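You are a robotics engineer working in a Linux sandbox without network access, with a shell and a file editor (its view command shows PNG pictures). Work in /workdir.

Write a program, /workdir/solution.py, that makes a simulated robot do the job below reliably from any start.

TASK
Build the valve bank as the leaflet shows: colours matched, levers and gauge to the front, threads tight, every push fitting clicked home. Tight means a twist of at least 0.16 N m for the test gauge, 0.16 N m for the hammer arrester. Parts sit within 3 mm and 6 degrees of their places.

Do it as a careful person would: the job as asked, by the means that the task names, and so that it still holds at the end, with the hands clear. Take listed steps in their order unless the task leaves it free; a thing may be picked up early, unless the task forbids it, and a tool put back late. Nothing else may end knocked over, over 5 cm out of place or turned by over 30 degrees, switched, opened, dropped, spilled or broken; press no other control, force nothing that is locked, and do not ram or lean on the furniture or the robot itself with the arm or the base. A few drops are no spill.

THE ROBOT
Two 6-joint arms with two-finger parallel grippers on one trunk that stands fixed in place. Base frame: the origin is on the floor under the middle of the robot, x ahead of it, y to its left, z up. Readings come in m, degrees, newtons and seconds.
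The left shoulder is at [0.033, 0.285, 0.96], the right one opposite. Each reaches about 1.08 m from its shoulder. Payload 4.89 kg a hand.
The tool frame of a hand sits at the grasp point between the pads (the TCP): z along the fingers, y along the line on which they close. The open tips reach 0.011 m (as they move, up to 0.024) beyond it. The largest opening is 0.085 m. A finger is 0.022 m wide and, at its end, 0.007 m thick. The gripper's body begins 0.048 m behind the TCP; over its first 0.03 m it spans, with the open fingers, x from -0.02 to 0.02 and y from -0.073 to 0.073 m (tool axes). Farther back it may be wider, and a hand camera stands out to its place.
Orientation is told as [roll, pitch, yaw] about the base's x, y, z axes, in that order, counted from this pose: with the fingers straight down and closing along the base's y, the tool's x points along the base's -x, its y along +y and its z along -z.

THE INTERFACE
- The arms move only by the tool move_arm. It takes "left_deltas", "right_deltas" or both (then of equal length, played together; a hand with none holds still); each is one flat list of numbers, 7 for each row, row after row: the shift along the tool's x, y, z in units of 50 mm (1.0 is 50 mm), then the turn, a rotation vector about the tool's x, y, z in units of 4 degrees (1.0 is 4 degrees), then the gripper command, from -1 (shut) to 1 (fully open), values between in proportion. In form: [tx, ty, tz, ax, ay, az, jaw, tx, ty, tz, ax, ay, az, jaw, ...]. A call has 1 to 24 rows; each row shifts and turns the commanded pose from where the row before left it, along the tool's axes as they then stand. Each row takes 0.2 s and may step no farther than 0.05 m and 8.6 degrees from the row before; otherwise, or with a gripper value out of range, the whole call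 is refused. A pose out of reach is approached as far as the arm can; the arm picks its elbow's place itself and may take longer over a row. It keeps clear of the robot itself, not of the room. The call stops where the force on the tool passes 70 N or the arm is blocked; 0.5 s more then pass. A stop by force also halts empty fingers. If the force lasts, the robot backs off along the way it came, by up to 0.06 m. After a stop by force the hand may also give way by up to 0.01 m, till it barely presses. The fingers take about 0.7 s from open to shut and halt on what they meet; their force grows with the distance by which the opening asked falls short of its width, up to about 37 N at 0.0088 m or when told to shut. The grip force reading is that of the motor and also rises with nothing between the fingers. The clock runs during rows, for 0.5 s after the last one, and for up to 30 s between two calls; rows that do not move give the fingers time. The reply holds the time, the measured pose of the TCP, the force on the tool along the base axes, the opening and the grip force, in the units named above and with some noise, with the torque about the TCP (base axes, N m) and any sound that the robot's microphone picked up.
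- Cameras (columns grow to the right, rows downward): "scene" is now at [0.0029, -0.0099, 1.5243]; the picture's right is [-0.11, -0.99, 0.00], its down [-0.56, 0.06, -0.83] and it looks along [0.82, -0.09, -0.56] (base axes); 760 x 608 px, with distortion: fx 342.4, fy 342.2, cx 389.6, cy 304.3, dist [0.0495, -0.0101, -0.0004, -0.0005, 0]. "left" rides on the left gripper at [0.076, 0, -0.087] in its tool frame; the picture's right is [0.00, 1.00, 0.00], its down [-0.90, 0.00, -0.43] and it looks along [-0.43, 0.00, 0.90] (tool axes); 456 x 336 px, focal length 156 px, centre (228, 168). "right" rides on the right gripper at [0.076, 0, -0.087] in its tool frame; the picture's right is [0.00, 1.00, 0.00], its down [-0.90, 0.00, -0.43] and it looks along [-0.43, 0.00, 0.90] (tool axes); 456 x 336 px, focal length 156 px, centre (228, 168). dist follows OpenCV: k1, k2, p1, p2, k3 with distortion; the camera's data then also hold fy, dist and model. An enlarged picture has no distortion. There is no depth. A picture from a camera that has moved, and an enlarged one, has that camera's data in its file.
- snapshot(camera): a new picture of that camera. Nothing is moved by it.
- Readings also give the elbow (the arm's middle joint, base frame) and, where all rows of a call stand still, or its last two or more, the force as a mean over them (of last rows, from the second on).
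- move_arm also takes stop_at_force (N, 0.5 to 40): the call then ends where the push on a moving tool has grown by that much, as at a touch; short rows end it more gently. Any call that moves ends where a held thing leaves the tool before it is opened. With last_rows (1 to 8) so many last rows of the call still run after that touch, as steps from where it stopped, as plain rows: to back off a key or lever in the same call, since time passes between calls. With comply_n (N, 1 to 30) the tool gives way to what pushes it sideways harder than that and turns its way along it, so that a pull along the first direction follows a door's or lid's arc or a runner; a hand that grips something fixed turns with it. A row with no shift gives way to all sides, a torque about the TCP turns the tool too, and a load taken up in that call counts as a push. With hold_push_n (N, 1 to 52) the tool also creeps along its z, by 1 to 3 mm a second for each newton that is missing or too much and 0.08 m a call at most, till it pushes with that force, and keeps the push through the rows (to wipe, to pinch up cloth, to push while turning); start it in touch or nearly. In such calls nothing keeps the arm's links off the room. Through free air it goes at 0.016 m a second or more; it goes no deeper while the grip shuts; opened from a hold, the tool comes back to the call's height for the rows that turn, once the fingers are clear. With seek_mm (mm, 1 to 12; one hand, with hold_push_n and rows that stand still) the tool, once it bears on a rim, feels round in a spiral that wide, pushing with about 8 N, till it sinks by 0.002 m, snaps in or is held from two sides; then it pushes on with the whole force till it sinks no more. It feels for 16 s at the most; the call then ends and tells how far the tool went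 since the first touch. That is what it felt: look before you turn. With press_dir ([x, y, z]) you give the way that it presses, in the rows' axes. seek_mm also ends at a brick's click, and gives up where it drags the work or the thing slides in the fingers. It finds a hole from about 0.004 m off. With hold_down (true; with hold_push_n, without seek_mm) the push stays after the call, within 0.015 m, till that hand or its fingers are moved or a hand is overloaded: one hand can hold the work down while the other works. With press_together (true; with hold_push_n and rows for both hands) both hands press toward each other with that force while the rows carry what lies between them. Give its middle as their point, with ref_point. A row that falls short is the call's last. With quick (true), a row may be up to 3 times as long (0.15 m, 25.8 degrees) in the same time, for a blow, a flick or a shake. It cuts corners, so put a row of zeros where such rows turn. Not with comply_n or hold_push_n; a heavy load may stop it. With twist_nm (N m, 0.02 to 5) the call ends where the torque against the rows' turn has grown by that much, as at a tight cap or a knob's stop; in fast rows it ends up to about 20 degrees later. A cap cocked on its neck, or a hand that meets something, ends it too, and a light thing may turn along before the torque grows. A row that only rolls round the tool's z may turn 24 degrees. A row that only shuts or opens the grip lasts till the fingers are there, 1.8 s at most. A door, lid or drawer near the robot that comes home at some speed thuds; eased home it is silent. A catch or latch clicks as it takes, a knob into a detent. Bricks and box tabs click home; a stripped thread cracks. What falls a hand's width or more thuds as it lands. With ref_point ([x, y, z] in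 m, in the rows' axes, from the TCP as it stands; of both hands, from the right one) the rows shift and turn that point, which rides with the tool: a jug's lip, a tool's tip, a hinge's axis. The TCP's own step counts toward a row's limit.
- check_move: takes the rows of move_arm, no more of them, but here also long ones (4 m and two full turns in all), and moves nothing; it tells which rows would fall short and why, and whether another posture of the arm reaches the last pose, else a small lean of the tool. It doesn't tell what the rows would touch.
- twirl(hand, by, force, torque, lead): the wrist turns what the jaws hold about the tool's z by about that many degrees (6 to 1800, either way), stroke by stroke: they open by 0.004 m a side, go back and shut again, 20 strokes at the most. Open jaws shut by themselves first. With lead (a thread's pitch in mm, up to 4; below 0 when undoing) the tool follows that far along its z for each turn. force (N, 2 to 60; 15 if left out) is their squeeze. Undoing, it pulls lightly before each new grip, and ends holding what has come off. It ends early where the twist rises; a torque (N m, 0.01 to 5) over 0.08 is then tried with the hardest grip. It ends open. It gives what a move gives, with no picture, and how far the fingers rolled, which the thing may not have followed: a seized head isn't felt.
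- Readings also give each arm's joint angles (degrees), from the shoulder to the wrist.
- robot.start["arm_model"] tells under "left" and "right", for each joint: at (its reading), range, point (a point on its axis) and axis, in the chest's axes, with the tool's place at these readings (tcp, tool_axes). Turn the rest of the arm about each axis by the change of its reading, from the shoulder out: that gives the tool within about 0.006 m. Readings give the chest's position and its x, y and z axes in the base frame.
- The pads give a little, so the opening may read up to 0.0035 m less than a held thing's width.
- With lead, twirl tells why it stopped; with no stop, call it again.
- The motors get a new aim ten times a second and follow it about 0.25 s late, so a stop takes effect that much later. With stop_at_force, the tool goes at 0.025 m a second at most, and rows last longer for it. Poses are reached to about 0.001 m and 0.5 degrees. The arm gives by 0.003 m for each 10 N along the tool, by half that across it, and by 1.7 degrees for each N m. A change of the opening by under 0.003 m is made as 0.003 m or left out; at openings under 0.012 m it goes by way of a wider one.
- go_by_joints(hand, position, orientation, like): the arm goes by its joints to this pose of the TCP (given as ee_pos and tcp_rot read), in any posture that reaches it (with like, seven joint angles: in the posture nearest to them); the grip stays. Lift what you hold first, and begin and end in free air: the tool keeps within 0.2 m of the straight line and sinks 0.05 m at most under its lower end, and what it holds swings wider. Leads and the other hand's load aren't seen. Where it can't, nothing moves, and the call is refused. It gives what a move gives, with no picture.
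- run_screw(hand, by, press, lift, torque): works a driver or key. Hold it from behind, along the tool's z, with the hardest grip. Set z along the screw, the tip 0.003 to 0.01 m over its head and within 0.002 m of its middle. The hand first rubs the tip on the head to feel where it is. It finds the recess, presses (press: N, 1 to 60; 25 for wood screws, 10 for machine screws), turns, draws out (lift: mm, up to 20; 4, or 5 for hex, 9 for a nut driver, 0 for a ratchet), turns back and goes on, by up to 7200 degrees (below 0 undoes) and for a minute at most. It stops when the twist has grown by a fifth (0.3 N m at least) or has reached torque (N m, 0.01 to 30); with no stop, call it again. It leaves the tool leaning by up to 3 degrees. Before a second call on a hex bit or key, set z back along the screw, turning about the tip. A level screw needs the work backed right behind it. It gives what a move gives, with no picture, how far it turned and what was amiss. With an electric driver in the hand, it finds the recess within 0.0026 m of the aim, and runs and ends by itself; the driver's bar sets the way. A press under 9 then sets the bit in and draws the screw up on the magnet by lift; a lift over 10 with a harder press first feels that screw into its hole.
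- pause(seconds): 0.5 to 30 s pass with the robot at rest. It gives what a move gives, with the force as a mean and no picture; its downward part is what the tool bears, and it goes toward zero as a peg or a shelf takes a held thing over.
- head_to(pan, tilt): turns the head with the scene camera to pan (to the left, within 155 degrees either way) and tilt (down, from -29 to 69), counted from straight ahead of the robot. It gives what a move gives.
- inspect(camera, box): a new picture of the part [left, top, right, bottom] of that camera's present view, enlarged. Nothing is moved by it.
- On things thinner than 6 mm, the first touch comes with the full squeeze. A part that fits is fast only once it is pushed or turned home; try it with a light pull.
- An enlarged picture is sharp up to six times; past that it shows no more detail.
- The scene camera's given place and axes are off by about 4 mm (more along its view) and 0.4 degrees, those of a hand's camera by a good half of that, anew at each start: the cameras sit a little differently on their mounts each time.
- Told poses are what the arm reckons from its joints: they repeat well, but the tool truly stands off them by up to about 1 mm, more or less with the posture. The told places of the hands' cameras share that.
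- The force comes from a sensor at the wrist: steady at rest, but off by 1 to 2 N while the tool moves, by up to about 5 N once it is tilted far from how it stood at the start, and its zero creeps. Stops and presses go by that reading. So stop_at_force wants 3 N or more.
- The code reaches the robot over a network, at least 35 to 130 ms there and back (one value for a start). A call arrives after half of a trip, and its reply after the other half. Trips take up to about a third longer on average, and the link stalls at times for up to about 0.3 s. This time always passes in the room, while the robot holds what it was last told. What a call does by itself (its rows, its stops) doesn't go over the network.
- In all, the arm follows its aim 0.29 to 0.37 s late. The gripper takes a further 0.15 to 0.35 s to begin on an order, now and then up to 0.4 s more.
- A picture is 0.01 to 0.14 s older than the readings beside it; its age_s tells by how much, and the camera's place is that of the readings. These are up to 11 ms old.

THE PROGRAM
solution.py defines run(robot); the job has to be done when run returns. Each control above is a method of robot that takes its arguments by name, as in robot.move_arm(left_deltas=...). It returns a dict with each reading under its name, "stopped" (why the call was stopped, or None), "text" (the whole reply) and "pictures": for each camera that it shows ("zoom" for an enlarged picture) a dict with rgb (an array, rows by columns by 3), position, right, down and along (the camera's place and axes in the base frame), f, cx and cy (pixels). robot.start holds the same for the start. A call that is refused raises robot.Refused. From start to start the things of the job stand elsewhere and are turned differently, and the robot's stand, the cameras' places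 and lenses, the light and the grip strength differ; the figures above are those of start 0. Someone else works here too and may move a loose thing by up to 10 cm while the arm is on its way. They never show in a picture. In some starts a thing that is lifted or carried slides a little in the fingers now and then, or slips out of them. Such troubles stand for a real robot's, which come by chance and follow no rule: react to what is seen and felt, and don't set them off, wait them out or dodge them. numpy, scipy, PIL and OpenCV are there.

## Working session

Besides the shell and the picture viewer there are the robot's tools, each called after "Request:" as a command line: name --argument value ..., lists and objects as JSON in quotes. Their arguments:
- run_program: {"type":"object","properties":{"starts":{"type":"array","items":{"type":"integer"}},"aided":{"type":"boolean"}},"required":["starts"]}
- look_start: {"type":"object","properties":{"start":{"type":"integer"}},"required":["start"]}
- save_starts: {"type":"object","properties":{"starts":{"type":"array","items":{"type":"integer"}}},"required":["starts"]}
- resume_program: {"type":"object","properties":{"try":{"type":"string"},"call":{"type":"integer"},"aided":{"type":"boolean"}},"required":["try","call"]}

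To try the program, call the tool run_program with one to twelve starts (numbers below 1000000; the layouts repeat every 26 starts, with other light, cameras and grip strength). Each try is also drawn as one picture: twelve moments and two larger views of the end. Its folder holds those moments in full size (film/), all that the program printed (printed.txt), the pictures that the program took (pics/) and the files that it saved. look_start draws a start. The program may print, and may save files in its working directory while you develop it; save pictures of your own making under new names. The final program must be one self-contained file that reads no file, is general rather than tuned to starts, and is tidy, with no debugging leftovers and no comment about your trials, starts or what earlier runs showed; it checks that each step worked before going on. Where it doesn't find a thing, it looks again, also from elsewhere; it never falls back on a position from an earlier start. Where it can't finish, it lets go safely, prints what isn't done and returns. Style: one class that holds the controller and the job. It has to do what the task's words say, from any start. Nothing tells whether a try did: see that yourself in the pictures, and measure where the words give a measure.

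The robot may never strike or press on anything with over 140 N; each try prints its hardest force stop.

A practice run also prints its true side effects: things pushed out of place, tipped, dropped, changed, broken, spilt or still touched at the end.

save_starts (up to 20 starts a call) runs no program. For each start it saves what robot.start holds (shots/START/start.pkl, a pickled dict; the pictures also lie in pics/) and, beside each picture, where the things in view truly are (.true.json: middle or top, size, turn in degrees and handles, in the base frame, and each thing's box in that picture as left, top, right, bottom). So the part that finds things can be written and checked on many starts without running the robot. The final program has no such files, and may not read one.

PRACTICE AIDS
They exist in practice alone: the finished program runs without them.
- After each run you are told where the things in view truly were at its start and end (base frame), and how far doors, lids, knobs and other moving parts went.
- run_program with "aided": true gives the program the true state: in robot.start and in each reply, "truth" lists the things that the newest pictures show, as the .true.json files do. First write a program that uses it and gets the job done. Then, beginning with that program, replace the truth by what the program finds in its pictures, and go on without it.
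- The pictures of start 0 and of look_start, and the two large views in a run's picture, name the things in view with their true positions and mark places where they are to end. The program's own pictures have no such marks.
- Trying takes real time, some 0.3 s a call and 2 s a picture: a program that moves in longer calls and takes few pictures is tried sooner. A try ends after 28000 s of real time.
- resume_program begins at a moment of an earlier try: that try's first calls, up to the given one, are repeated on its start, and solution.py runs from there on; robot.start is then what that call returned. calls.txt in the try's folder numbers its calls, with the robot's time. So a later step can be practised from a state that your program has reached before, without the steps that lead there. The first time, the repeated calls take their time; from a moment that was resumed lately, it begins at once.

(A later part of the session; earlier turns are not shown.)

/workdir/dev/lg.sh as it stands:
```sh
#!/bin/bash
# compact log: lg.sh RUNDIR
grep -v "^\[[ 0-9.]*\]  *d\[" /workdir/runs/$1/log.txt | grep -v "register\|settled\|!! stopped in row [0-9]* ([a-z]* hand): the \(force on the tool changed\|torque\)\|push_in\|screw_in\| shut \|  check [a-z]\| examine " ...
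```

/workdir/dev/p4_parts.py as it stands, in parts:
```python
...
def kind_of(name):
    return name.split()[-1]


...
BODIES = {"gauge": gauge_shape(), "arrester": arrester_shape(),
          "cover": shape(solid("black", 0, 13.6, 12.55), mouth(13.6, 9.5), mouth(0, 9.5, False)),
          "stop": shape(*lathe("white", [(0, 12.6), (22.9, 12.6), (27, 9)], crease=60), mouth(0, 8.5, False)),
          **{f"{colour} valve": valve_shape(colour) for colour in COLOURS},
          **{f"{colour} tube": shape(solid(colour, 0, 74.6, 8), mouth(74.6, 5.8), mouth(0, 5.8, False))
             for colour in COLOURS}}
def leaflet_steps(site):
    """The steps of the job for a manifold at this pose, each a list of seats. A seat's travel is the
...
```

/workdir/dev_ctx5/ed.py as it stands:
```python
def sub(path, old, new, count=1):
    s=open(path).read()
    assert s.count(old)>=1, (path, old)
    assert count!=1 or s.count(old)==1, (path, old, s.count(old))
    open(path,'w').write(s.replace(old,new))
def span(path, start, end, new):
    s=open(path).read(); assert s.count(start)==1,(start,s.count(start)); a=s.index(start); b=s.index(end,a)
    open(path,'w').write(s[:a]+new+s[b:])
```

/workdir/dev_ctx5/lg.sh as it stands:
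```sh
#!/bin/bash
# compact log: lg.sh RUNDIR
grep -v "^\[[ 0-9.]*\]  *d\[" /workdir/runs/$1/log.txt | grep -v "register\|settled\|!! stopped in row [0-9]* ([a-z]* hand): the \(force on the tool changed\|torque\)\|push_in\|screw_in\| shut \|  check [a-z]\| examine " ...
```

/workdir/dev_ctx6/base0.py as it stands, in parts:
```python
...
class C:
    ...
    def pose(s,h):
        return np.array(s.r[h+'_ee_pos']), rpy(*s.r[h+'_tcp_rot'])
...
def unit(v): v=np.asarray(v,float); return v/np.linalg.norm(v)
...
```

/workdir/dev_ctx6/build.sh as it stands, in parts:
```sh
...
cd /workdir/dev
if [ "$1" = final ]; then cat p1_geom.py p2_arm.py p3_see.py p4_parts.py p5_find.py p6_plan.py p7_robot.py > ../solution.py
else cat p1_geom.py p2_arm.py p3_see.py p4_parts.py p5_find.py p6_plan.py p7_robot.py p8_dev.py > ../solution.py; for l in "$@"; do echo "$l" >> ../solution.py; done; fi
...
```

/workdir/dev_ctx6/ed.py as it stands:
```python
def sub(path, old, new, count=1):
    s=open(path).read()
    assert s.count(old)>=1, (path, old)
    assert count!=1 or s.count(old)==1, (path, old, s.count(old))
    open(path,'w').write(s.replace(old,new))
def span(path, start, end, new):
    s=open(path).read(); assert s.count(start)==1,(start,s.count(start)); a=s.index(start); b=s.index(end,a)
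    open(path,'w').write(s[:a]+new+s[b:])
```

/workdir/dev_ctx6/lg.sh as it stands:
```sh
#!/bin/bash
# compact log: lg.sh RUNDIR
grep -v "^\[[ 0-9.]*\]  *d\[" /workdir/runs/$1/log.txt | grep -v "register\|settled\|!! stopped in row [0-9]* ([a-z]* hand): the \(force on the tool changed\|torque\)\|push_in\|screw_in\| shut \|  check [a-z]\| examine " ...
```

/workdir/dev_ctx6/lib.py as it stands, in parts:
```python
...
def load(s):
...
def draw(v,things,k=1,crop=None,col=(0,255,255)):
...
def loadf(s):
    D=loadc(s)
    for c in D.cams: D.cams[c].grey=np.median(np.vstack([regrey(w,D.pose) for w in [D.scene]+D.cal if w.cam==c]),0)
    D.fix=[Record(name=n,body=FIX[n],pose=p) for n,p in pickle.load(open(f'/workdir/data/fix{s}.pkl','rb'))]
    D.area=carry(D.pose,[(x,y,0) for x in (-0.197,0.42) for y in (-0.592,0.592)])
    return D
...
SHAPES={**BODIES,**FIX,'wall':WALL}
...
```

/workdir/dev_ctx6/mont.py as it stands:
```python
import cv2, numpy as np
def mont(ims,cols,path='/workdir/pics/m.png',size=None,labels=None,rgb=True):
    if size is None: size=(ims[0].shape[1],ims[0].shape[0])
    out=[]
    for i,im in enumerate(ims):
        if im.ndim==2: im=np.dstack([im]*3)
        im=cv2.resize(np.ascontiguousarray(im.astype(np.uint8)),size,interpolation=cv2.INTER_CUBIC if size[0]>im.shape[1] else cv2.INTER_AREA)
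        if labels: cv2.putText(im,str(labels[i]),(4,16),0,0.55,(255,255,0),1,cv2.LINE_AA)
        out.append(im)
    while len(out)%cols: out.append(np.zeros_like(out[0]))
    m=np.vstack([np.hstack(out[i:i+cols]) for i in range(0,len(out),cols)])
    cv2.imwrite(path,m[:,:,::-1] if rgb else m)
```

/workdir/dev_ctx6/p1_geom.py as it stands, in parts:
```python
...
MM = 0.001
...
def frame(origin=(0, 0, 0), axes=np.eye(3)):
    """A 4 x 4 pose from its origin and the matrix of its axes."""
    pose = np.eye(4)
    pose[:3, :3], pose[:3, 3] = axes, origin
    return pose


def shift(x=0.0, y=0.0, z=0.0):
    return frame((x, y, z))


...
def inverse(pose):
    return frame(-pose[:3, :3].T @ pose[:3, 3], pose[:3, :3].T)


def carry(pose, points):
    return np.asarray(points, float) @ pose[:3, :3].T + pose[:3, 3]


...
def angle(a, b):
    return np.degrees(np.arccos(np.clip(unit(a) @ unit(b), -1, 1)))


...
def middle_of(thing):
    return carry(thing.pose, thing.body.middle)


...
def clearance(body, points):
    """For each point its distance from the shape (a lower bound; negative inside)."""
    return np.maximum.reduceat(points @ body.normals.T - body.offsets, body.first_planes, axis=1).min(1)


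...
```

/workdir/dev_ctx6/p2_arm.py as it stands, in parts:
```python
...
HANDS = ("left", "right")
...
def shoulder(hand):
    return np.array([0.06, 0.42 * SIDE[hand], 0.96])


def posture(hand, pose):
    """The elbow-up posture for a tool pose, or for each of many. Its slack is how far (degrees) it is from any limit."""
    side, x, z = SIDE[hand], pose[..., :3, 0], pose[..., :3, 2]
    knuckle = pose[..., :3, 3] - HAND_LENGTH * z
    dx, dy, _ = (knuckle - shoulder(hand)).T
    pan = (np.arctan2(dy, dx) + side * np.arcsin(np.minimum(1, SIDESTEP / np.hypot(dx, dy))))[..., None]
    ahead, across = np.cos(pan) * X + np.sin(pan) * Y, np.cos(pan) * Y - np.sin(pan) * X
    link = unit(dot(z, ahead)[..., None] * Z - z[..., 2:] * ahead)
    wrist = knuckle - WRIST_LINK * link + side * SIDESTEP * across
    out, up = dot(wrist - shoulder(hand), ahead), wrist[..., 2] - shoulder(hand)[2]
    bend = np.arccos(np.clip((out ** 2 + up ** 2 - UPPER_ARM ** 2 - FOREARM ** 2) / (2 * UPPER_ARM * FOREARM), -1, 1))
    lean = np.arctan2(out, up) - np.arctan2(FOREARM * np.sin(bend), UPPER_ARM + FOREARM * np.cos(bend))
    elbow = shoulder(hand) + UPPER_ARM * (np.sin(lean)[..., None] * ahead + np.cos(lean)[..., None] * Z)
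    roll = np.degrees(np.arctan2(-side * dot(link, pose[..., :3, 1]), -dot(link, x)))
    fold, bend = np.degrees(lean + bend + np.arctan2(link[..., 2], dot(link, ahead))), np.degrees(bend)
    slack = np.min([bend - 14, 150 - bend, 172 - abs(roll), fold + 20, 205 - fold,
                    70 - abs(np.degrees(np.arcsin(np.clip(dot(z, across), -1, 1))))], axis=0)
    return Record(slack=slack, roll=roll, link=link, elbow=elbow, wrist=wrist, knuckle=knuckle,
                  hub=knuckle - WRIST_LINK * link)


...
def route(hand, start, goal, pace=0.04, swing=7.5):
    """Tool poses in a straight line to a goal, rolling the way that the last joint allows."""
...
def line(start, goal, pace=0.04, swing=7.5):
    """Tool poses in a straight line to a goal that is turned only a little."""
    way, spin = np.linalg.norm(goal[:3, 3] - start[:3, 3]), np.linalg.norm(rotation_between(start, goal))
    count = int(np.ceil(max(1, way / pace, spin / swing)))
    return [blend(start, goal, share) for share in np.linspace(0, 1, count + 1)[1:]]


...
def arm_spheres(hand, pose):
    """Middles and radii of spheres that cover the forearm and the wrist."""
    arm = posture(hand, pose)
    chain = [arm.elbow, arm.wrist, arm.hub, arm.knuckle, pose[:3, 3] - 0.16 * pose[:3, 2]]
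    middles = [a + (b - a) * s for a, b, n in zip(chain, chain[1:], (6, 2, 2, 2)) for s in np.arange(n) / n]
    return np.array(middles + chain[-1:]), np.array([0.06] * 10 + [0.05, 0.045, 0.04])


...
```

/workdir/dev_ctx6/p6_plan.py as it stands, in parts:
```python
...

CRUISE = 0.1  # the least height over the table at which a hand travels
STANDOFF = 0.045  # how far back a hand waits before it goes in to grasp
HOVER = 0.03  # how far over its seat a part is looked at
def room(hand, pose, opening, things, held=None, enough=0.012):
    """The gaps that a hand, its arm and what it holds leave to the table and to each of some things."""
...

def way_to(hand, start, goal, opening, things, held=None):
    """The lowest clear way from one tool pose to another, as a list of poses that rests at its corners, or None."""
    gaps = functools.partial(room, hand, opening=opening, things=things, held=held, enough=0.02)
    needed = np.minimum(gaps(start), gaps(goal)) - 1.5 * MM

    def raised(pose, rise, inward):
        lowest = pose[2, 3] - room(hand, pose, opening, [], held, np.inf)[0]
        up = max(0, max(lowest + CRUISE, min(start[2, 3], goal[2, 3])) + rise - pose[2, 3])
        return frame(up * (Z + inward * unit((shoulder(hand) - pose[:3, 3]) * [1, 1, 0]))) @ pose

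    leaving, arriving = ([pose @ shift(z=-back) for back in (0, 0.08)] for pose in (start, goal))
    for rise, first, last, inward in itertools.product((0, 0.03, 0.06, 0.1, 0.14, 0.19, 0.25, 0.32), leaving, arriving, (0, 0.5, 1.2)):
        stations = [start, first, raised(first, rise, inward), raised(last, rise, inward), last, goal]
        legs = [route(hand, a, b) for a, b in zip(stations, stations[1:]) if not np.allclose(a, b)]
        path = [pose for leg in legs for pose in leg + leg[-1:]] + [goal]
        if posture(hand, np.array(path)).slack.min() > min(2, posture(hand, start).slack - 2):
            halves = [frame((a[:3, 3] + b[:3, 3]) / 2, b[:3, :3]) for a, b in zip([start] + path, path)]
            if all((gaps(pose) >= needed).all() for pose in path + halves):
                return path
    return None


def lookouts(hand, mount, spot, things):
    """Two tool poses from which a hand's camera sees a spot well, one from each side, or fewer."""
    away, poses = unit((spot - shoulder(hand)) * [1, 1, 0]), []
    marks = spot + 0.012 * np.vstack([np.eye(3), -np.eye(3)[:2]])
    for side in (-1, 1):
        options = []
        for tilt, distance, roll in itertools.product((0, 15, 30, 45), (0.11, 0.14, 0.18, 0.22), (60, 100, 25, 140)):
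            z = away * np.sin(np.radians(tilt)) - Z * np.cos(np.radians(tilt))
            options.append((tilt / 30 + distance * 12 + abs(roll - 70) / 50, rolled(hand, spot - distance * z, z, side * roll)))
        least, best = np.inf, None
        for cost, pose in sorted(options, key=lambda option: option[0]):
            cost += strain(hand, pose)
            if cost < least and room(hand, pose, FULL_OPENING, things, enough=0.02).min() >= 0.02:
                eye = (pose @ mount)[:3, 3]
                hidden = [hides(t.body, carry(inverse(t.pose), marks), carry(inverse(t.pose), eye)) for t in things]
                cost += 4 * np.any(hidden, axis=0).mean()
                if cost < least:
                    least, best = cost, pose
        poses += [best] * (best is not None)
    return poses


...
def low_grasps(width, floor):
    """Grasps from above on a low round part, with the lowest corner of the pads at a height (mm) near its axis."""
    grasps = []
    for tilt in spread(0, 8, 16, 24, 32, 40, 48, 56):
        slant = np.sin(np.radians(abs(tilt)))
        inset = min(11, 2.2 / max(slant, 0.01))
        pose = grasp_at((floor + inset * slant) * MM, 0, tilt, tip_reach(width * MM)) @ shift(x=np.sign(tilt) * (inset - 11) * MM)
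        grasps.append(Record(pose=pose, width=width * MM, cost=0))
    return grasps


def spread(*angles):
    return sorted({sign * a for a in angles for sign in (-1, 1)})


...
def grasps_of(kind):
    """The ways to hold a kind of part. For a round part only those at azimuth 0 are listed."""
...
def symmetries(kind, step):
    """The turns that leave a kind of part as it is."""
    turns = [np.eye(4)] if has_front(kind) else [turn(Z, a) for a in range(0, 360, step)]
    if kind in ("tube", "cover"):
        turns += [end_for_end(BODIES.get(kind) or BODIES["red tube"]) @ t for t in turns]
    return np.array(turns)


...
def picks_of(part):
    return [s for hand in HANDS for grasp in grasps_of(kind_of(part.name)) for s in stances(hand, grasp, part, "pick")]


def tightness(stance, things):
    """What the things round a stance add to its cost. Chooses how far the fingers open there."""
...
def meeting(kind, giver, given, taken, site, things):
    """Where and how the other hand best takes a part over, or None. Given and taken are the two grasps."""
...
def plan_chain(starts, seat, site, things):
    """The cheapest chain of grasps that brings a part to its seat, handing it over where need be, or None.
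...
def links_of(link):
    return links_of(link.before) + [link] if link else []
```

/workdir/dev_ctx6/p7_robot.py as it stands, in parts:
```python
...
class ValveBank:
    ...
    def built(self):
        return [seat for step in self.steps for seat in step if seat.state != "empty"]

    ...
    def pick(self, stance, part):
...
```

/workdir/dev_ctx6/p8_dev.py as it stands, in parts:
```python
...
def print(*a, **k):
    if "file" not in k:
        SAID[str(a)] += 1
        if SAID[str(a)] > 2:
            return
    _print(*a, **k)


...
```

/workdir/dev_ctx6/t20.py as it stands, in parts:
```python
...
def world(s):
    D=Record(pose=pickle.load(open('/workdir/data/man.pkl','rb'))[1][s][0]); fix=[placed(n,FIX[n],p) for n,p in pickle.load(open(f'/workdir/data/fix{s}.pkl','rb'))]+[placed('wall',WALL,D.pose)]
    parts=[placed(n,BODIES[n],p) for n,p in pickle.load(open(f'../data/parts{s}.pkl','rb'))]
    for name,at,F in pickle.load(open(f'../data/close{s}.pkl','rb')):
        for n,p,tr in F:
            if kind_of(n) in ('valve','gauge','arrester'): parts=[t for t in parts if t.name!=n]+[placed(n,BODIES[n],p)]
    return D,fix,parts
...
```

```bash
cd /workdir/dev && grep "^15 " /tmp/t15_new.txt /tmp/t15_old.txt; python3 - <<'E'
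from lib import *
D=loadf(15)
for q in D.truth:
    if 'crude' not in q: print(q['name'],np.round(q['centre'],3),q.get('tilt'))
parts=[Record(name=n,body=BODIES[n],pose=p) for n,p in pickle.load(open(f'../data/parts15.pkl','rb'))]
for p in parts: print(p.name,middle_of(p))
im=draw(D.scene,[(o.body,o.pose) for o in parts])[50:-50,200:-100]
print(im.shape); cv2.imwrite('/workdir/pics/m.png',im[:,:,::-1])
E
```

```text
/tmp/t15_new.txt:15 red h 5.8s red valve 1.30/0.80 e0.2 t90/90 | yellow valve 1.15/0.85 e0.8 t0/0 
/tmp/t15_new.txt:15 blue  2.1s blue valve 1.30/0.80 e1.1 t90/90 | stop 0.54/0.85 e661.3 t11/0 
/tmp/t15_new.txt:15 green 1.8s green valve 1.34/0.84 e1.0 t90/90 
/tmp/t15_new.txt:15 hamme 0.7s arrester 1.20/0.73 e- t90/- 
/tmp/t15_new.txt:15 test  1.6s gauge 1.28/0.85 e- t89/- 
/tmp/t15_old.txt:15 red h 5.2s red valve 1.28/0.78 e0.1 t90/90 | yellow valve 1.13/0.83 e0.9 t0/0 
/tmp/t15_old.txt:15 blue  1.3s blue valve 1.30/0.80 e1.2 t90/90 
/tmp/t15_old.txt:15 green 1.7s green valve 1.34/0.84 e0.9 t90/90 
/tmp/t15_old.txt:15 hamme 0.6s arrester 1.22/0.76 e- t89/- 
/tmp/t15_old.txt:15 test  1.5s gauge 1.28/0.85 e- t89/- 
collet cover [ 0.719 -0.155  0.747] 0
collet cover [ 1.06  -0.084  0.747] 0
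collet cover [ 0.736 -0.502  0.747] 0
collet cover [ 0.651 -0.256  0.747] 0
red handled valve [0.793 0.349 0.767] 90
red line tube [0.753 0.446 0.791] 0
end stop [ 0.794 -0.488  0.753] 0
blue handled valve [0.656 0.372 0.766] 90
blue line tube [0.893 0.441 0.791] 0
end stop [ 0.708 -0.283  0.753] 0
green handled valve [0.864 0.339 0.766] 90
green line tube [0.683 0.449 0.791] 0
end stop [ 0.734 -0.339  0.753] 0
yellow handled valve [0.745 0.346 0.782] 0
yellow line tube [0.823 0.444 0.791] 0
end stop [ 0.97  -0.414  0.753] 0
cover [ 0.719  -0.1552  0.7468]
cover [ 0.6504 -0.2566  0.7468]
cover [ 0.7351 -0.5028  0.7468]
arrester [ 0.8018 -0.3857  0.7532]
cover [ 1.0604 -0.0851  0.7468]
green tube [0.684  0.4488 0.7913]
blue tube [0.8941 0.4412 0.7913]
stop [ 0.7076 -0.2831  0.7535]
stop [0.6738 0.3767 0.7675]
yellow tube [0.8241 0.4438 0.7913]
stop [ 0.7933 -0.4891  0.7535]
yellow valve [0.7447 0.3461 0.7821]
stop [ 0.9695 -0.4148  0.7535]
red tube [0.7541 0.4463 0.7913]
gauge [ 0.8681 -0.2973  0.763 ]
green valve [0.8635 0.3386 0.7658]
red valve [0.7929 0.3485 0.7675]
blue valve [0.6425 0.3639 0.7821]
(507, 1582, 3)
```

View /workdir/pics/m.png

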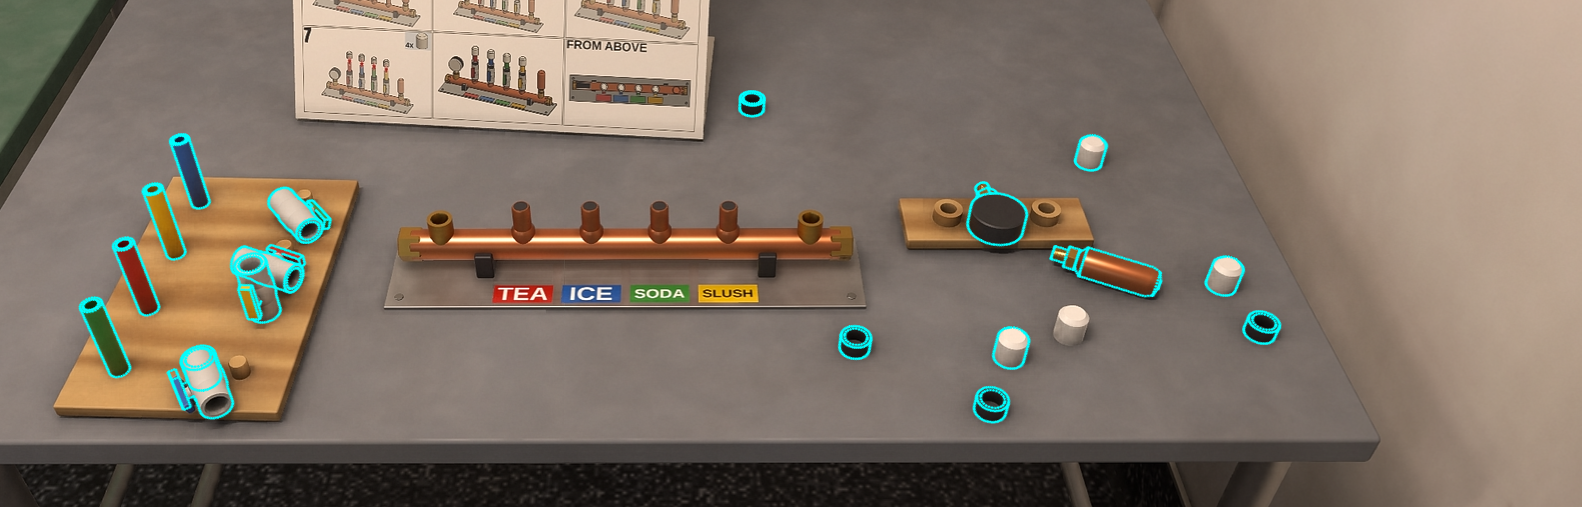

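```bash
cd /workdir/dev && cat > u8.py <<'E'
from t20 import *
D,fix,parts=world(15)
part=[p for p in parts if p.name=='cover' and p.pose[0,3]>1][0]
for hand in HANDS:
  for g in grasps_of('cover'):
    tools=part.pose@symmetries('cover',15)@g.pose
    lean=np.degrees(np.arccos(-tools[:,2,2])); sl=posture(hand,tools).slack; sl[lean>95]=-99
    sb=posture(hand,tools@shift(z=-STANDOFF)).slack; su=posture(hand,shift(z=STANDOFF)@tools).slack
    i=np.argmax(np.minimum(sl,su))
    if sl[i]>-14: print(hand,round(lean[i]),round(sl[i],1),round(sb[i],1),round(su[i],1),room(hand,tools[i],g.width,fix)*1000, tools[i][:3,2])
print([t.name for t in fix])
import pickle
st=pickle.load(open('/workdir/shots/0/start.pkl','rb')) if os.path.exists('/workdir/shots/0/start.pkl') else None
print([ (j['range']) for j in st['arm_model']['right']['joints']] if st and 'joints' in st['arm_model']['right'] else st and st['arm_model']['right'])
E
python3 u8.py
```

```text
right 56 12.4 15.5 14.3 [ 2.5148  9.5644 12.     -0.2651 12.     12.    ] [ 0.631   0.5377 -0.5592]
right 48 8.7 18.5 11.5 [ 2.5142 12.     12.     12.     12.     12.    ] [ 0.5656  0.482  -0.6692]
right 40 4.8 5.5 5.1 [ 2.5139 12.     12.     12.     12.     12.    ] [ 0.5804  0.276  -0.7661]
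right 40 4.8 23.0 6.9 [ 2.5139 12.     12.     12.     12.     12.    ] [ 0.5804  0.276  -0.7661]
right 48 14.4 30.9 16.9 [ 2.5145 -1.9934 12.     12.     12.     12.    ] [ 0.6711  0.3191 -0.6692]
right 56 18.1 26.0 21.4 [-13.0505 -22.3845  12.      -5.1605  12.      12.    ] [ 0.7487  0.356  -0.5592]
right 60 16.5 19.5 20.8 [-34.9756 -31.7348  12.     -24.8815  12.      12.    ] [ 0.7821  0.3719 -0.5001]
right 75 4.6 0.7 11.8 [-86.2968 -35.8429  12.     -38.2205  12.      12.    ] [ 0.8723  0.4148 -0.2589]
right 75 -3.0 -2.7 -3.0 [-77.8968 -34.2222  12.     -41.8524  12.      12.    ] [ 0.8723  0.4148 -0.2589]
right 60 11.1 13.6 12.4 [ -1.5565   4.5597  12.     -24.1525  12.      12.    ] [ 0.6592  0.5616 -0.5   ]
right 60 17.4 19.8 21.4 [-26.5756 -31.7349  12.     -17.9864  12.      12.    ] [ 0.7821  0.3719 -0.5001]
right 75 6.6 0.8 11.8 [-77.8968 -34.2222  12.     -41.8524  12.      12.    ] [ 0.8723  0.4148 -0.2589]
right 75 -3.0 -2.7 -3.0 [-86.2968 -35.8429  12.     -38.2205  12.      12.    ] [ 0.8723  0.4148 -0.2589]
right 60 10.0 13.6 12.4 [ -9.9565   4.5598  12.     -32.5117  12.      12.    ] [ 0.6592  0.5616 -0.5   ]
['manifold', 'rack', 'holder', 'leaflet', 'wall']
{'at': [8.91, 2.0, 0.0, 107.07, 109.12, 89.97, 8.91], 'range': [[-170.0, 170.0], [-95.0, 112.0], [0.0, 0.0], [2.0, 164.0], [-66.0, 273.0], [-170.0, 170.0], [-175.0, 175.0]], 'point': [[0.06, -0.42, 0.0], [0.0386, -0.2837, 0.0], [0.0386, -0.2837, 0.0], [0.0736, -0.4108, 0.4247], [0.4396, -0.3534, 0.2967], [0.4199, -0.2279, 0.2967], [0.5188, -0.2124, 0.1968]], 'axis': [[0.0, 0.0, 1.0], [-0.1549, 0.9879, 0.0], [0.0, 0.0, 0.0], [-0.1549, 0.9879, 0.0], [0.1549, -0.9879, 0.0], [-0.9879, -0.1549, -0.0009], [0.0008, 0.0006, -1.0]], 'slides': [False, False, False, False, False, False, False], 'tcp': [0.5189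, -0.2123, 0.0547], 'tool_axes': [[-1.0, -0.0001, -0.0008], [-0.0001, 1.0, 0.0006], [0.0008, 0.0006, -1.0]]}
```

```bash
cd /workdir/dev && head -12 ../runs/027_start119/log.txt | cut -c1-420; cat > u8.py <<'E'
from t20 import *
D,fix,parts=world(15)
part=[p for p in parts if p.name=='cover' and p.pose[0,3]>1][0]
things=fix+[p for p in parts if p is not part]
for s in sorted(picks_of(part),key=lambda s:s.cost):
    t=tightness(s,things)
    g=room(s.hand,s.tool,s.grasp.width,things); 
    print(round(s.cost,2),round(angle(s.tool[:3,2],-Z)),round(posture(s.hand,s.tool).roll),t,[(n,round(x*1000,1)) for n,x in zip(['table']+[t.name for t in things],g) if x<0.008])
E
python3 u8.py
```

```text
[  17   22.0]  found (12s of 18) [cover@[719, -154, 747]t0 tr1.65, cover@[1060, -84, 747]t0 tr1.60, cover@[651, -256, 747]t0 tr1.60, cover@[735, -501, 747]t0 tr1.59, blue tube@[895, 442, 791]t0 tr1.58, green tube@[686, 450, 791]t0 tr1.57, arrester@[802, -385, 753]t90 tr1.50, red tube@[755, 447, 791]t0 tr1.47, stop@[708, -282, 753]t0 tr1.46, stop@[793, -488, 753]t0 tr1.43, yellow valve@[746, 347, 782]t0 tr1.43, stop@[
[  17   22.0]  find_missing gauge arrester red valve blue valve green valve yellow valve red tube blue tube green tube yellow tube cover cover cover cover stop stop stop stop
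[  25   48.5]    found (1s of 1) [red valve@[794, 349, 767]t90 tr1.10]
[  25   48.5]    examine [0.794, 0.349, 0.767]
[  29   60.0]      found (5s of 2) [red valve@[794, 349, 767]t90 tr1.23, yellow valve@[745, 347, 781]t0 tr1.07]
[  29   60.0]  examine [1.06, -0.084, 0.747]
[  34   82.5]    found (0s of 1) [cover@[1060, -83, 747]t0 tr1.35]
[  34   82.5]  move_aside cover@[1060, -83, 747]t0 tr1.35
[  34   82.5]  fetch gauge@[821, 202, 823]t0
[  34   82.5]    find_missing gauge
[  34   82.5]    examine [0.869, -0.297, 0.762]
[  38   90.3]      found (1s of 1) [gauge@[866, -295, 765]t90 tr1.25]
2.45 48 -12 inf [('table', np.float64(2.5)), ('manifold', np.float64(-2.0)), ('arrester', np.float64(-10.1))]
2.53 48 1 inf [('table', np.float64(2.5)), ('manifold', np.float64(-3.6)), ('leaflet', np.float64(7.4)), ('arrester', np.float64(-5.4))]
2.9 56 -10 inf [('table', np.float64(-13.1)), ('manifold', np.float64(-22.4)), ('holder', np.float64(-5.2)), ('arrester', np.float64(-9.8)), ('gauge', np.float64(-17.3))]
2.96 48 -25 inf [('table', np.float64(2.5)), ('arrester', np.float64(-25.8))]
2.96 56 1 inf [('table', np.float64(-13.0)), ('manifold', np.float64(-40.4)), ('holder', np.float64(-6.5)), ('cover', np.float64(3.9)), ('arrester', np.float64(-8.9)), ('gauge', np.float64(-17.0))]
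3.28 48 155 inf [('table', np.float64(2.5)), ('arrester', np.float64(-25.8))]
3.31 56 -22 inf [('table', np.float64(-13.1)), ('holder', np.float64(-0.3)), ('arrester', np.float64(-35.4)), ('gauge', np.float64(-15.9))]
3.31 60 -9 inf [('table', np.float64(-26.6)), ('manifold', np.float64(-31.7)), ('holder', np.float64(-18.0)), ('stop', np.float64(3.8)), ('arrester', np.float64(-24.9)), ('gauge', np.float64(-39.2))]
3.37 60 -9 inf [('table', np.float64(-35.0)), ('manifold', np.float64(-31.7)), ('holder', np.float64(-24.9)), ('stop', np.float64(1.4)), ('arrester', np.float64(-29.9)), ('gauge', np.float64(-44.3))]
3.38 60 0 inf [('table', np.float64(-26.6)), ('manifold', np.float64(-38.8)), ('holder', np.float64(-17.6)), ('cover', np.float64(0.6)), ('stop', np.float64(1.9)), ('arrester', np.float64(-9.6)), ('gauge', np.float64(-35.1))]
3.44 60 0 inf [('table', np.float64(-35.0)), ('manifold', np.float64(-38.8)), ('holder', np.float64(-26.0)), ('cover', np.float64(0.6)), ('stop', np.float64(-6.4)), ('arrester', np.float64(-9.6)), ('gauge', np.float64(-35.1))]
3.64 56 158 inf [('table', np.float64(2.5)), ('holder', np.float64(-0.3)), ('arrester', np.float64(-35.4)), ('gauge', np.float64(-15.9))]
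3.78 60 -20 inf [('table', np.float64(-26.6)), ('manifold', np.float64(4.6)), ('holder', np.float64(-24.2)), ('arrester', np.float64(-36.8)), ('gauge', np.float64(-36.1))]
3.83 56 11 inf [('table', np.float64(-13.0)), ('manifold', np.float64(-38.8)), ('holder', np.float64(-4.9)), ('leaflet', np.float64(2.1)), ('arrester', np.float64(-12.4)), ('gauge', np.float64(4.1))]
3.88 60 -20 inf [('table', np.float64(-35.0)), ('manifold', np.float64(4.6)), ('holder', np.float64(-32.5)), ('arrester', np.float64(-38.9)), ('gauge', np.float64(-44.5))]
4.13 60 160 inf [('table', np.float64(-1.6)), ('manifold', np.float64(4.6)), ('holder', np.float64(-24.2)), ('arrester', np.float64(-36.8)), ('gauge', np.float64(-36.1))]
4.23 60 160 inf [('table', np.float64(-10.0)), ('manifold', np.float64(4.6)), ('holder', np.float64(-32.5)), ('arrester', np.float64(-38.9)), ('gauge', np.float64(-44.5))]
```

```bash
cd /workdir/dev && ./lg.sh 027_start116 200 | awk '/red tube slipped/{f=1} f' | head -120 | grep -v "fetch \|find_missing" | cut -c1-190 | sed -n '1,22p;40,75p'
```

```text
[ 394  665.4]    TROUBLE the red tube slipped out of the fingers
[ 398  673.1]      found (1s of 3) [yellow tube@[873, 352, 792]t0 tr1.20, blue tube@[943, 345, 791]t0 tr1.15]
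[ 398  673.1]    plan (0s) [<left w16 c0.1>]
[ 398  673.1]    pick <left w16 c0.1 lean8 roll-6 op34> blue tube@[943, 345, 791]t0 tr1.15
[ 400  677.0]      pre 0.95 d[-0.14 -0.13  0.03] r[-0.17  0.   -0.1 ]
[ 403  681.5]      took d[-0.03  0.45  0.28] r[ 0.13 -0.03 -0.18] w 0.0161 g 43.6 F [0.23 0.22 0.27]
[ 404  683.1]  plan (0s) [<left w16 c0.1>]
[ 404  683.1]  mount <left w16 c0.1 lean8 roll4 op34> blue tube@[820, 20, 869]t0
[ 407  686.6]    held 0.90 0.90 0.87 tool axes: d[-0.92 -0.75  0.65] r[ 0.31  0.47 -0.04] w 0.0161
[ 409  690.6]    push d[ 0.33 -0.04  1.5 ] r[-0.06 -0.1   0.02] F [-0.3  0.1  0.6]
[ 414  693.9]      !! None | heard snap
[ 419  698.6]    check 2 0.88 d[ 0.82 -0.11  0.12] r[-0.09 -0.76  0.  ]
[ 423  707.5]      found (0s of 2) [green tube@[734, 366, 791]t0 tr1.16]
[ 423  707.5]    plan (0s) [<left w16 c0.2>]
[ 423  707.5]    pick <left w16 c0.1 lean8 roll7 op34> green tube@[734, 366, 791]t0 tr1.16
[ 425  710.8]      pre 0.92 d[ 0.14  0.12 -0.17] r[ 0.01 -0.08  0.07]
[ 430  717.3]      took d[ 0.3   0.28 -0.33] r[ 0.32  0.04 -0.12] w 0.0152 g 43.6 F [0.16 0.04 0.43]
[ 431  719.0]  plan (0s) [<left w16 c0.2>]
[ 431  719.0]  mount <left w16 c0.2 lean8 roll-8 op34> green tube@[820, -40, 869]t0
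[ 434  723.5]    held 0.90 0.90 0.88 tool axes: d[-0.44 -0.29 -0.29] r[ 0.38  0.57 -0.05] w 0.0152
[ 438  729.4]    push d[-0.12 -0.13  2.3 ] r[ 0.01 -0.15 -0.05] F [-0.1  0.8  0.8]
[ 444  733.5]      !! None | heard snap
[ 489  797.8]    move_aside red tube@[814, 233, 755]t91 tr1.26
[ 489  797.8]    TROUBLE the red tube can't be picked up
[ 493  806.1]      found (1s of 1) [red tube@[814, 233, 755]t91 tr1.26]
[ 493  806.1]    plan (1s) []
[ 493  806.1]    move_aside red tube@[814, 233, 755]t91 tr1.26
[ 493  806.1]    TROUBLE the red tube can't be picked up
[ 497  814.6]      found (1s of 1) [red tube@[814, 233, 755]t90 tr1.27]
[ 497  814.6]    plan (0s) []
[ 497  814.6]    move_aside red tube@[814, 233, 755]t90 tr1.27
[ 497  814.6]    TROUBLE the red tube can't be picked up
[ 501  822.7]      found (1s of 1) [red tube@[814, 233, 755]t91 tr1.26]
[ 501  822.7]    plan (0s) []
[ 501  822.7]    move_aside red tube@[814, 233, 755]t91 tr1.26
[ 501  822.7]    TROUBLE the red tube can't be picked up
[ 505  831.0]      found (1s of 1) [red tube@[814, 232, 760]t90 tr1.30]
[ 505  831.0]    plan (0s) []
[ 505  831.0]    move_aside red tube@[814, 232, 760]t90 tr1.30
[ 505  831.0]    TROUBLE the red tube can't be picked up
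[ 509  839.1]      found (1s of 1) [red tube@[813, 233, 761]t90 tr1.29]
[ 509  839.1]    plan (0s) []
[ 509  839.1]    move_aside red tube@[813, 233, 761]t90 tr1.29
[ 509  839.1]    TROUBLE the red tube can't be picked up
[ 513  847.4]      found (1s of 1) [red tube@[813, 233, 761]t90 tr1.25]
[ 513  847.4]    plan (0s) []
[ 513  847.4]    move_aside red tube@[813, 233, 761]t90 tr1.25
[ 513  847.4]    TROUBLE the red tube can't be picked up
[ 517  855.4]      found (1s of 1) [red tube@[813, 232, 760]t90 tr1.25]
[ 517  855.4]    plan (0s) []
[ 517  855.4]    move_aside red tube@[813, 232, 760]t90 tr1.25
[ 517  855.4]    TROUBLE the red tube can't be picked up
[ 521  863.7]      found (1s of 1) [red tube@[813, 232, 760]t90 tr1.28]
[ 521  863.7]    plan (0s) []
[ 521  863.7]    move_aside red tube@[813, 232, 760]t90 tr1.28
[ 521  863.7]    TROUBLE the red tube can't be picked up
[ 525  871.9]      found (1s of 1) [red tube@[813, 232, 761]t90 tr1.27]
[ 525  871.9]    plan (0s) []
```

```bash
cd /workdir/dev && ./lg.sh 027_start116 200 | awk '/\[ 525 /{f=1} f' | grep -v "fetch \|find_missing" | cut -c1-170 | head -30; ls ../runs/027_start116/dbg | grep -E "^05(0|2)" | head; cp ../runs/027_start116/dbg/0505_find.jpg /tmp/a.jpg; python3 -c "
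import cv2;im=cv2.imread('/tmp/a.jpg');cv2.imwrite('/workdir/pics/m.png',im)"
```

```text
[ 525  871.9]      found (1s of 1) [red tube@[813, 232, 761]t90 tr1.27]
[ 525  871.9]    plan (0s) []
[ 525  871.9]    move_aside red tube@[813, 232, 761]t90 tr1.27
[ 525  871.9]    TROUBLE the red tube can't be picked up
[ 529  880.1]      found (1s of 1) [red tube@[813, 232, 761]t90 tr1.27]
[ 529  880.1]    plan (0s) []
[ 529  880.1]    move_aside red tube@[813, 232, 761]t90 tr1.27
[ 529  880.1]    TROUBLE the red tube can't be picked up
[ 533  888.0]      found (1s of 1) [red tube@[813, 232, 761]t90 tr1.27]
[ 533  888.0]    plan (0s) []
[ 533  888.0]    move_aside red tube@[813, 232, 761]t90 tr1.27
[ 533  888.0]    TROUBLE the red tube can't be picked up
[ 537  896.3]      found (1s of 1) [red tube@[813, 233, 761]t90 tr1.27]
[ 537  896.3]    plan (0s) []
[ 537  896.3]    move_aside red tube@[813, 233, 761]t90 tr1.27
[ 537  896.3]    TROUBLE the red tube can't be picked up
[ 541  904.3]      found (1s of 1) [red tube@[813, 232, 760]t90 tr1.27]
[ 541  904.3]    plan (0s) []
[ 541  904.3]    move_aside red tube@[813, 232, 760]t90 tr1.27
[ 541  904.3]    TROUBLE the red tube can't be picked up
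[ 545  912.6]      found (1s of 1) [red tube@[813, 233, 760]t90 tr1.25]
[ 545  912.6]    plan (0s) []
[ 545  912.6]    move_aside red tube@[813, 233, 760]t90 tr1.25
[ 545  912.6]    TROUBLE the red tube can't be picked up
[ 549  920.8]      found (1s of 1) [red tube@[813, 233, 760]t90 tr1.24]
[ 549  920.8]    plan (0s) []
[ 549  920.8]    move_aside red tube@[813, 233, 760]t90 tr1.24
[ 549  920.8]    TROUBLE the red tube can't be picked up
[ 553  929.0]      found (1s of 1) [red tube@[813, 233, 761]t90 tr1.29]
[ 553  929.0]    plan (0s) []
0501_find.jpg
0501_find.pkl
0505_find.jpg
0505_find.pkl
0509_find.jpg
0509_find.pkl
0521_find.jpg
0521_find.pkl
0525_find.jpg
0525_find.pkl
```

View /workdir/pics/m.png

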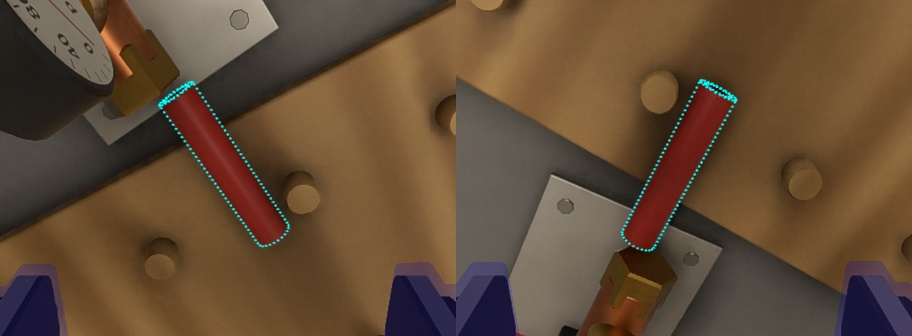

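```bash
cd /workdir/dev && ./lg.sh 027_start116 200 | awk '/\[ 553 /{f=1} f' | grep -v "fetch \|find_missing\|move_aside red\|plan (0s) \[\]\|can't be\|found (1s of 1) \[red" | cut -c1-170 | head -12; cat > u9.py <<'E'
from lib import *
import glob
def state(path):
    class U(pickle.Unpickler):
        def persistent_load(self,n): return SHAPES[n]
    S=Record(**U(open('/workdir/runs/'+path,'rb')).load()); S.built=[s for st in S.steps for s in st if s.state!='empty']; return S
def explain(part,things,n=14):
    rows=[]
    for s in sorted(picks_of(part),key=lambda s:s.cost):
        t=tightness(s,things); g=np.min([room(s.hand,frame(s.back*w)@s.tool,s.grasp.width+0.007,things) for w in (0,0.02,0.045)],0)
        rows.append((-g.min(),s.hand,round(s.cost,2),round(angle(s.tool[:3,2],-Z)),round(posture(s.hand,s.tool).roll),t,[(n,round(float(x*1000),1)) for n,x in zip(['table']+[t.name for t in things],g) if x<0.004]))
    for r in sorted(rows,key=lambda r:r[0])[:n]: print(*r[1:])
if __name__=='__main__':
    S=state('027_start116/st/0509.pkl'); part=[p for p in S.loose if p.name=='red tube'][0]
    explain(part,S.fixtures+S.built+[p for p in S.loose if p is not part])
E
python3 u9.py
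```

```text
[ 593 1009.6]    plan (1s) [<left w16 c2.8>, <right w16 c12.0>]
[ 593 1009.6]    pick <left w16 c0.2 lean0 roll-85 op34> red tube@[813, 232, 761]t90 tr1.29
[ 595 1013.8]      pre 0.86 d[-0.07 -0.09  0.05] r[-0.17  0.01  0.07]
[ 598 1018.3]      took d[-0.37 -0.29  0.17] r[-0.28  0.02  0.07] w 0.0161 g 43.8 F [0.61 0.51 0.28]
[ 599 1020.0]  plan (0s) [<left w16 c0.0>, <right w16 c9.2>]
[ 599 1020.0]  hand_over <right w16 c9.2>
[ 604 1031.8]    held 0.77 0.77 0.76 tool axes: d[ 1.45 -0.86  0.35] r[-0.01  1.45  1.16] w 0.0161
[ 607 1036.9]    took d[-0.36  0.02  0.32] r[-0.31 -0.24 -0.21] w 0.0155 g 43.9 F [-2.37 -1.07 -1.83]
[ 609 1039.3]  plan (0s) [<right w16 c0.2>]
[ 609 1039.3]  mount <right w16 c0.2 lean16 roll-5 op34> red tube@[820, 80, 869]t0
[ 613 1047.9]    held 0.87 0.88 0.84 tool axes: d[1.16 0.22 1.05] r[ 0.05  0.84 -0.01] w 0.0155
[ 615 1051.9]    push d[ 0.54 -0.02  2.12] r[-0.03 -0.06  0.18] F [ 0.1 -0.2  0.7]
left 0.26 7 -87 inf [('rack', -0.9)]
left 0.27 7 93 inf [('rack', -0.9), ('gauge', -0.2)]
left 0.27 7 93 inf [('rack', -0.9), ('gauge', -0.2)]
left 0.27 7 94 inf [('rack', -0.9), ('gauge', 0.4)]
left 0.26 7 -87 inf [('rack', -0.9)]
left 0.25 7 -86 inf [('rack', -0.9), ('gauge', 2.6)]
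left 0.29 8 93 inf [('rack', -1.3), ('gauge', 2.2)]
left 0.27 8 -87 inf [('rack', -1.3)]
left 0.29 8 95 inf [('rack', -1.3), ('gauge', 2.2)]
left 0.27 8 -85 inf [('rack', -1.3)]
left 0.29 8 93 inf [('rack', -1.3), ('gauge', 2.2)]
left 0.27 8 -87 inf [('rack', -1.3)]
left 0.98 31 84 inf [('rack', -1.6)]
left 1.0 31 -96 inf [('rack', -1.6)]
```

```bash
cd /workdir/dev && cat > /tmp/e.py <<'E'
from ed import *
sub('p2_arm.py','bend - 14, 150','bend - 7, 150')
sub('p6_plan.py','''CRUISE = 0.1  # the least height over the table at which a hand travels
''','''CRUISE = 0.1  # the least height over the table at which an empty hand travels
CARRY = 0.04  # the same for a hand with a part, which so has little way to fall
''')
span('p6_plan.py','def way_to(','def lookouts','''def low_way(hand, start, goal, gaps):
    """A way that passes low over each thing in its course and climbs only where it has to."""
    poses = [start] + route(hand, start, goal, 0.02)
    rises = []
    for pose in poses:
        least = CARRY - gaps(pose, things=[], enough=np.inf)[0]
        rises.append(next((up for up in least + np.arange(0, 0.3, 0.01) if gaps(shift(z=up) @ pose).min() >= 0.02), least))
    rises[0], rises[-1] = max(0, rises[0]), max(0, rises[-1])
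    spots = np.array(poses)[:, :3, 3]
    apart = np.linalg.norm(spots[:, None, :2] - spots[:, :2], axis=2)
    heights = (spots[:, 2] + rises - 2 * np.maximum(0, apart - 0.02)).max(1)
    stations = [start] + [shift(z=z - pose[2, 3]) @ pose for pose, z in zip(poses, heights)] + [goal]
    legs = [line(a, b, 0.025, 8) for a, b in zip(stations, stations[1:])]
    return sum(legs[:-1], []) + legs[-2][-1:] + legs[-1] + [goal]


def high_ways(hand, start, goal, gaps):
    """Ways that go up, across and down, the lower ones first. They rest at their corners."""
    def raised(pose, rise, inward):
        lowest = pose[2, 3] - gaps(pose, things=[], enough=np.inf)[0]
        up = max(0, max(lowest + CRUISE, min(start[2, 3], goal[2, 3])) + rise - pose[2, 3])
        return frame(up * (Z + inward * unit((shoulder(hand) - pose[:3, 3]) * [1, 1, 0]))) @ pose

    leaving, arriving = ([pose @ shift(z=-back) for back in (0, 0.08)] for pose in (start, goal))
    for rise, first, last, inward in itertools.product((0, 0.03, 0.06, 0.1, 0.14, 0.19, 0.25, 0.32), leaving, arriving, (0, 0.5, 1.2)):
        stations = [start, first, raised(first, rise, inward), raised(last, rise, inward), last, goal]
        legs = [route(hand, a, b) for a, b in zip(stations, stations[1:]) if not np.allclose(a, b)]
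        yield [pose for leg in legs for pose in leg + leg[-1:]] + [goal]


def way_to(hand, start, goal, opening, things, held=None):
    """The lowest clear way from one tool pose to another, as a list of poses, or None."""
    gaps = functools.partial(room, hand, opening=opening, things=things, held=held, enough=0.02)
    needed = np.minimum(gaps(start), gaps(goal)) - 1.5 * MM
    for path in itertools.chain([low_way(hand, start, goal, gaps)] if held else [], high_ways(hand, start, goal, gaps)):
        if posture(hand, np.array(path)).slack.min() > min(2, posture(hand, start).slack - 2):
            halves = [frame((a[:3, 3] + b[:3, 3]) / 2, b[:3, :3]) for a, b in zip([start] + path, path)]
            if all((gaps(pose) >= needed).all() for pose in path + halves):
                return path
    return None


''')
sub('p6_plan.py','spread(0, 8, 16, 24, 32, 40, 48, 56)','spread(0, 8, 16, 24, 30, 36, 42, 48, 56)')
E
PYTHONPATH=. python3 /tmp/e.py; python3 u8.py | head -5
cat > t22.py <<'E'
# whole-job plan with carrying paths: heights, times, fall-backs
from t20 import *
import collections
def one(s):
    D,fix,parts=world(s); built=[]; txt=[]; T0=time.time(); meets=[]; fall=0; tt=0
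    S=sum(leaflet_steps(D.pose),[]); tl={t.name:angle(t.pose[:3,2],Z)>20 for t in parts}; S[2:6]=sorted(S[2:6],key=lambda q:tl.get(q.name,0))
    for seat in S:
        c=[t for t in parts if t.name==seat.name]
        if c:
            part=c[0]; parts=[t for t in parts if t is not part]; things=fix+parts+built
            L=links_of(plan_chain(picks_of(part),seat,D.pose[:3,3],things))
            if not L: txt.append(f'{seat.name}: FAIL')
            else:
                at=shift(z=STANDOFF)@L[0].pick.tool
                for i,l in enumerate(L):
                    held=Record(body=part.body,grasp=l.grasp)
                    goal=L[i+1].meeting.place.tool if i+1<len(L) else shift(z=seat.travel+HOVER)@l.stance.tool
                    t0=time.time(); p=way_to(l.hand,at,goal,l.grasp.width,things,held); tt=max(tt,time.time()-t0)
                    gaps=functools.partial(room,l.hand,opening=l.grasp.width,things=things,held=held,enough=0.02)
                    low=low_way(l.hand,at,goal,gaps)
                    if p is None or len(p)!=len(low) or not np.allclose(p,low): txt.append(f'{seat.name} leg{i} '+('NONE' if p is None else 'high'))
                    if i+1<len(L):
                        at=L[i+1].meeting.place.taker; m=carry(goal@inverse(l.grasp.pose),part.body.middle)-D.pose[:3,3]
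                        meets.append('%s%d,%d'%(kind_of(seat.name)[0],m[0]*1000,m[2]*1000))
        built.append(seat)
    print(s,'%.0fs way %.1fs'%(time.time()-T0,tt),' '.join(meets),'|',' | '.join(txt),flush=True)
if __name__=='__main__':
    S=[int(a) for a in sys.argv[1:]] or range(26)
    with Pool(2) as p: p.map(one,S,1)
E
python3 t22.py 0 1 2 3 4 5 6 15
```

```text
1.97 42 -13 inf [('table', np.float64(2.5)), ('arrester', np.float64(-15.3))]
2.05 42 1 inf [('table', np.float64(2.5)), ('leaflet', np.float64(6.3)), ('arrester', np.float64(-1.5))]
2.07 48 -12 inf [('table', np.float64(2.5)), ('manifold', np.float64(-2.0)), ('arrester', np.float64(-10.1))]
2.11 48 1 inf [('table', np.float64(2.5)), ('manifold', np.float64(-3.6)), ('leaflet', np.float64(7.4)), ('arrester', np.float64(-5.4))]
2.4 48 -25 inf [('table', np.float64(2.5)), ('arrester', np.float64(-25.8))]
1 26s way 0.7s g-99,134 a-110,124 a-93,138 v-135,127 v-94,129 | 
0 28s way 0.5s g-98,133 a-110,124 a-93,138 v-95,127 | 
2 21s way 0.6s g-98,133 a-94,141 | 
3 24s way 0.6s g-98,133 a-111,130 a-94,140 v-94,129 v-96,128 | 
4 22s way 0.6s g-98,133 a-113,127 a-94,140 v-94,129 | 
5 21s way 0.6s a-93,138 v-96,129 | gauge: FAIL | blue valve leg1 high
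6 20s way 0.6s g-98,133 a-113,127 a-95,141 v-95,127 v-96,128 v-135,127 | 
15 20s way 0.5s g-101,133 a-113,126 a-94,140 v-95,129 v-95,128 v-95,127 | cover: FAIL
```

```bash
cd /workdir/dev && cat >> u8.py <<'E'
s=sorted(picks_of(part),key=lambda s:s.cost)[0]
m,r=arm_spheres(s.hand,s.tool); a=[p for p in parts if p.name=='arrester'][0]
print(np.column_stack([m,r,clearance(a.body,carry(inverse(a.pose),m))])); print(a.pose)
D,fix,parts=world(5)
from u9 import explain
part=[p for p in parts if p.name=='gauge'][0]; print(part.pose)
explain(part,fix+[p for p in parts if p is not part],8)
E
python3 u8.py | tail -34
```

```text
3.67 48 -167 inf [('table', np.float64(2.5)), ('manifold', np.float64(-15.6)), ('leaflet', np.float64(2.2)), ('arrester', np.float64(-9.4))]
3.72 60 10 inf [('table', np.float64(-26.6)), ('manifold', np.float64(-45.3)), ('holder', np.float64(-16.2)), ('leaflet', np.float64(2.6)), ('stop', np.float64(6.1)), ('arrester', np.float64(-12.5)), ('gauge', np.float64(-19.2))]
3.86 60 10 inf [('table', np.float64(-35.0)), ('manifold', np.float64(-49.5)), ('holder', np.float64(-24.6)), ('leaflet', np.float64(1.6)), ('stop', np.float64(6.0)), ('arrester', np.float64(-12.8)), ('gauge', np.float64(-27.6))]
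4.02 60 160 inf [('table', np.float64(-1.6)), ('manifold', np.float64(4.6)), ('holder', np.float64(-24.2)), ('arrester', np.float64(-36.8)), ('gauge', np.float64(-36.1))]
4.02 60 160 inf [('table', np.float64(-10.0)), ('manifold', np.float64(4.6)), ('holder', np.float64(-32.5)), ('arrester', np.float64(-38.9)), ('gauge', np.float64(-44.5))]
[[ 0.4788 -0.3578  0.9973  0.06    0.1773]
 [ 0.5406 -0.3486  0.9781  0.06    0.144 ]
 [ 0.6023 -0.3395  0.959   0.06    0.094 ]
 [ 0.6641 -0.3303  0.9398  0.06    0.0447]
 [ 0.7259 -0.3211  0.9207  0.06    0.0684]
 [ 0.7877 -0.3119  0.9015  0.06    0.0977]
 [ 0.8495 -0.3028  0.8824  0.06    0.1165]
 [ 0.8397 -0.2365  0.8824  0.06    0.1242]
 [ 0.8298 -0.1702  0.8824  0.06    0.1589]
 [ 0.8673 -0.1647  0.915   0.06    0.1807]
 [ 0.9048 -0.1591  0.9476  0.05    0.2026]
 [ 0.9296 -0.1473  0.9172  0.045   0.2241]
 [ 0.9543 -0.1355  0.8867  0.04    0.2456]]
[[-0.3177  0.8366 -0.4463  0.8233]
 [ 0.1619 -0.416  -0.8949 -0.3441]
 [-0.9343 -0.3566 -0.0032  0.7523]
 [ 0.      0.      0.      1.    ]]
[[ 0.9965 -0.0822 -0.0172  0.8242]
 [ 0.0839  0.9787  0.1875 -0.3103]
 [ 0.0014 -0.1883  0.9821  0.7559]
 [ 0.      0.      0.      1.    ]]
right 0.22 4 82 0.0 []
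right 0.22 4 83 0.0 []
right 0.22 4 83 0.0 []
right 0.26 4 -97 0.0 []
right 0.26 4 -97 0.0 []
right 0.26 4 -98 0.0 []
right 0.32 11 88 0.0 []
right 0.32 11 88 0.0 []
```

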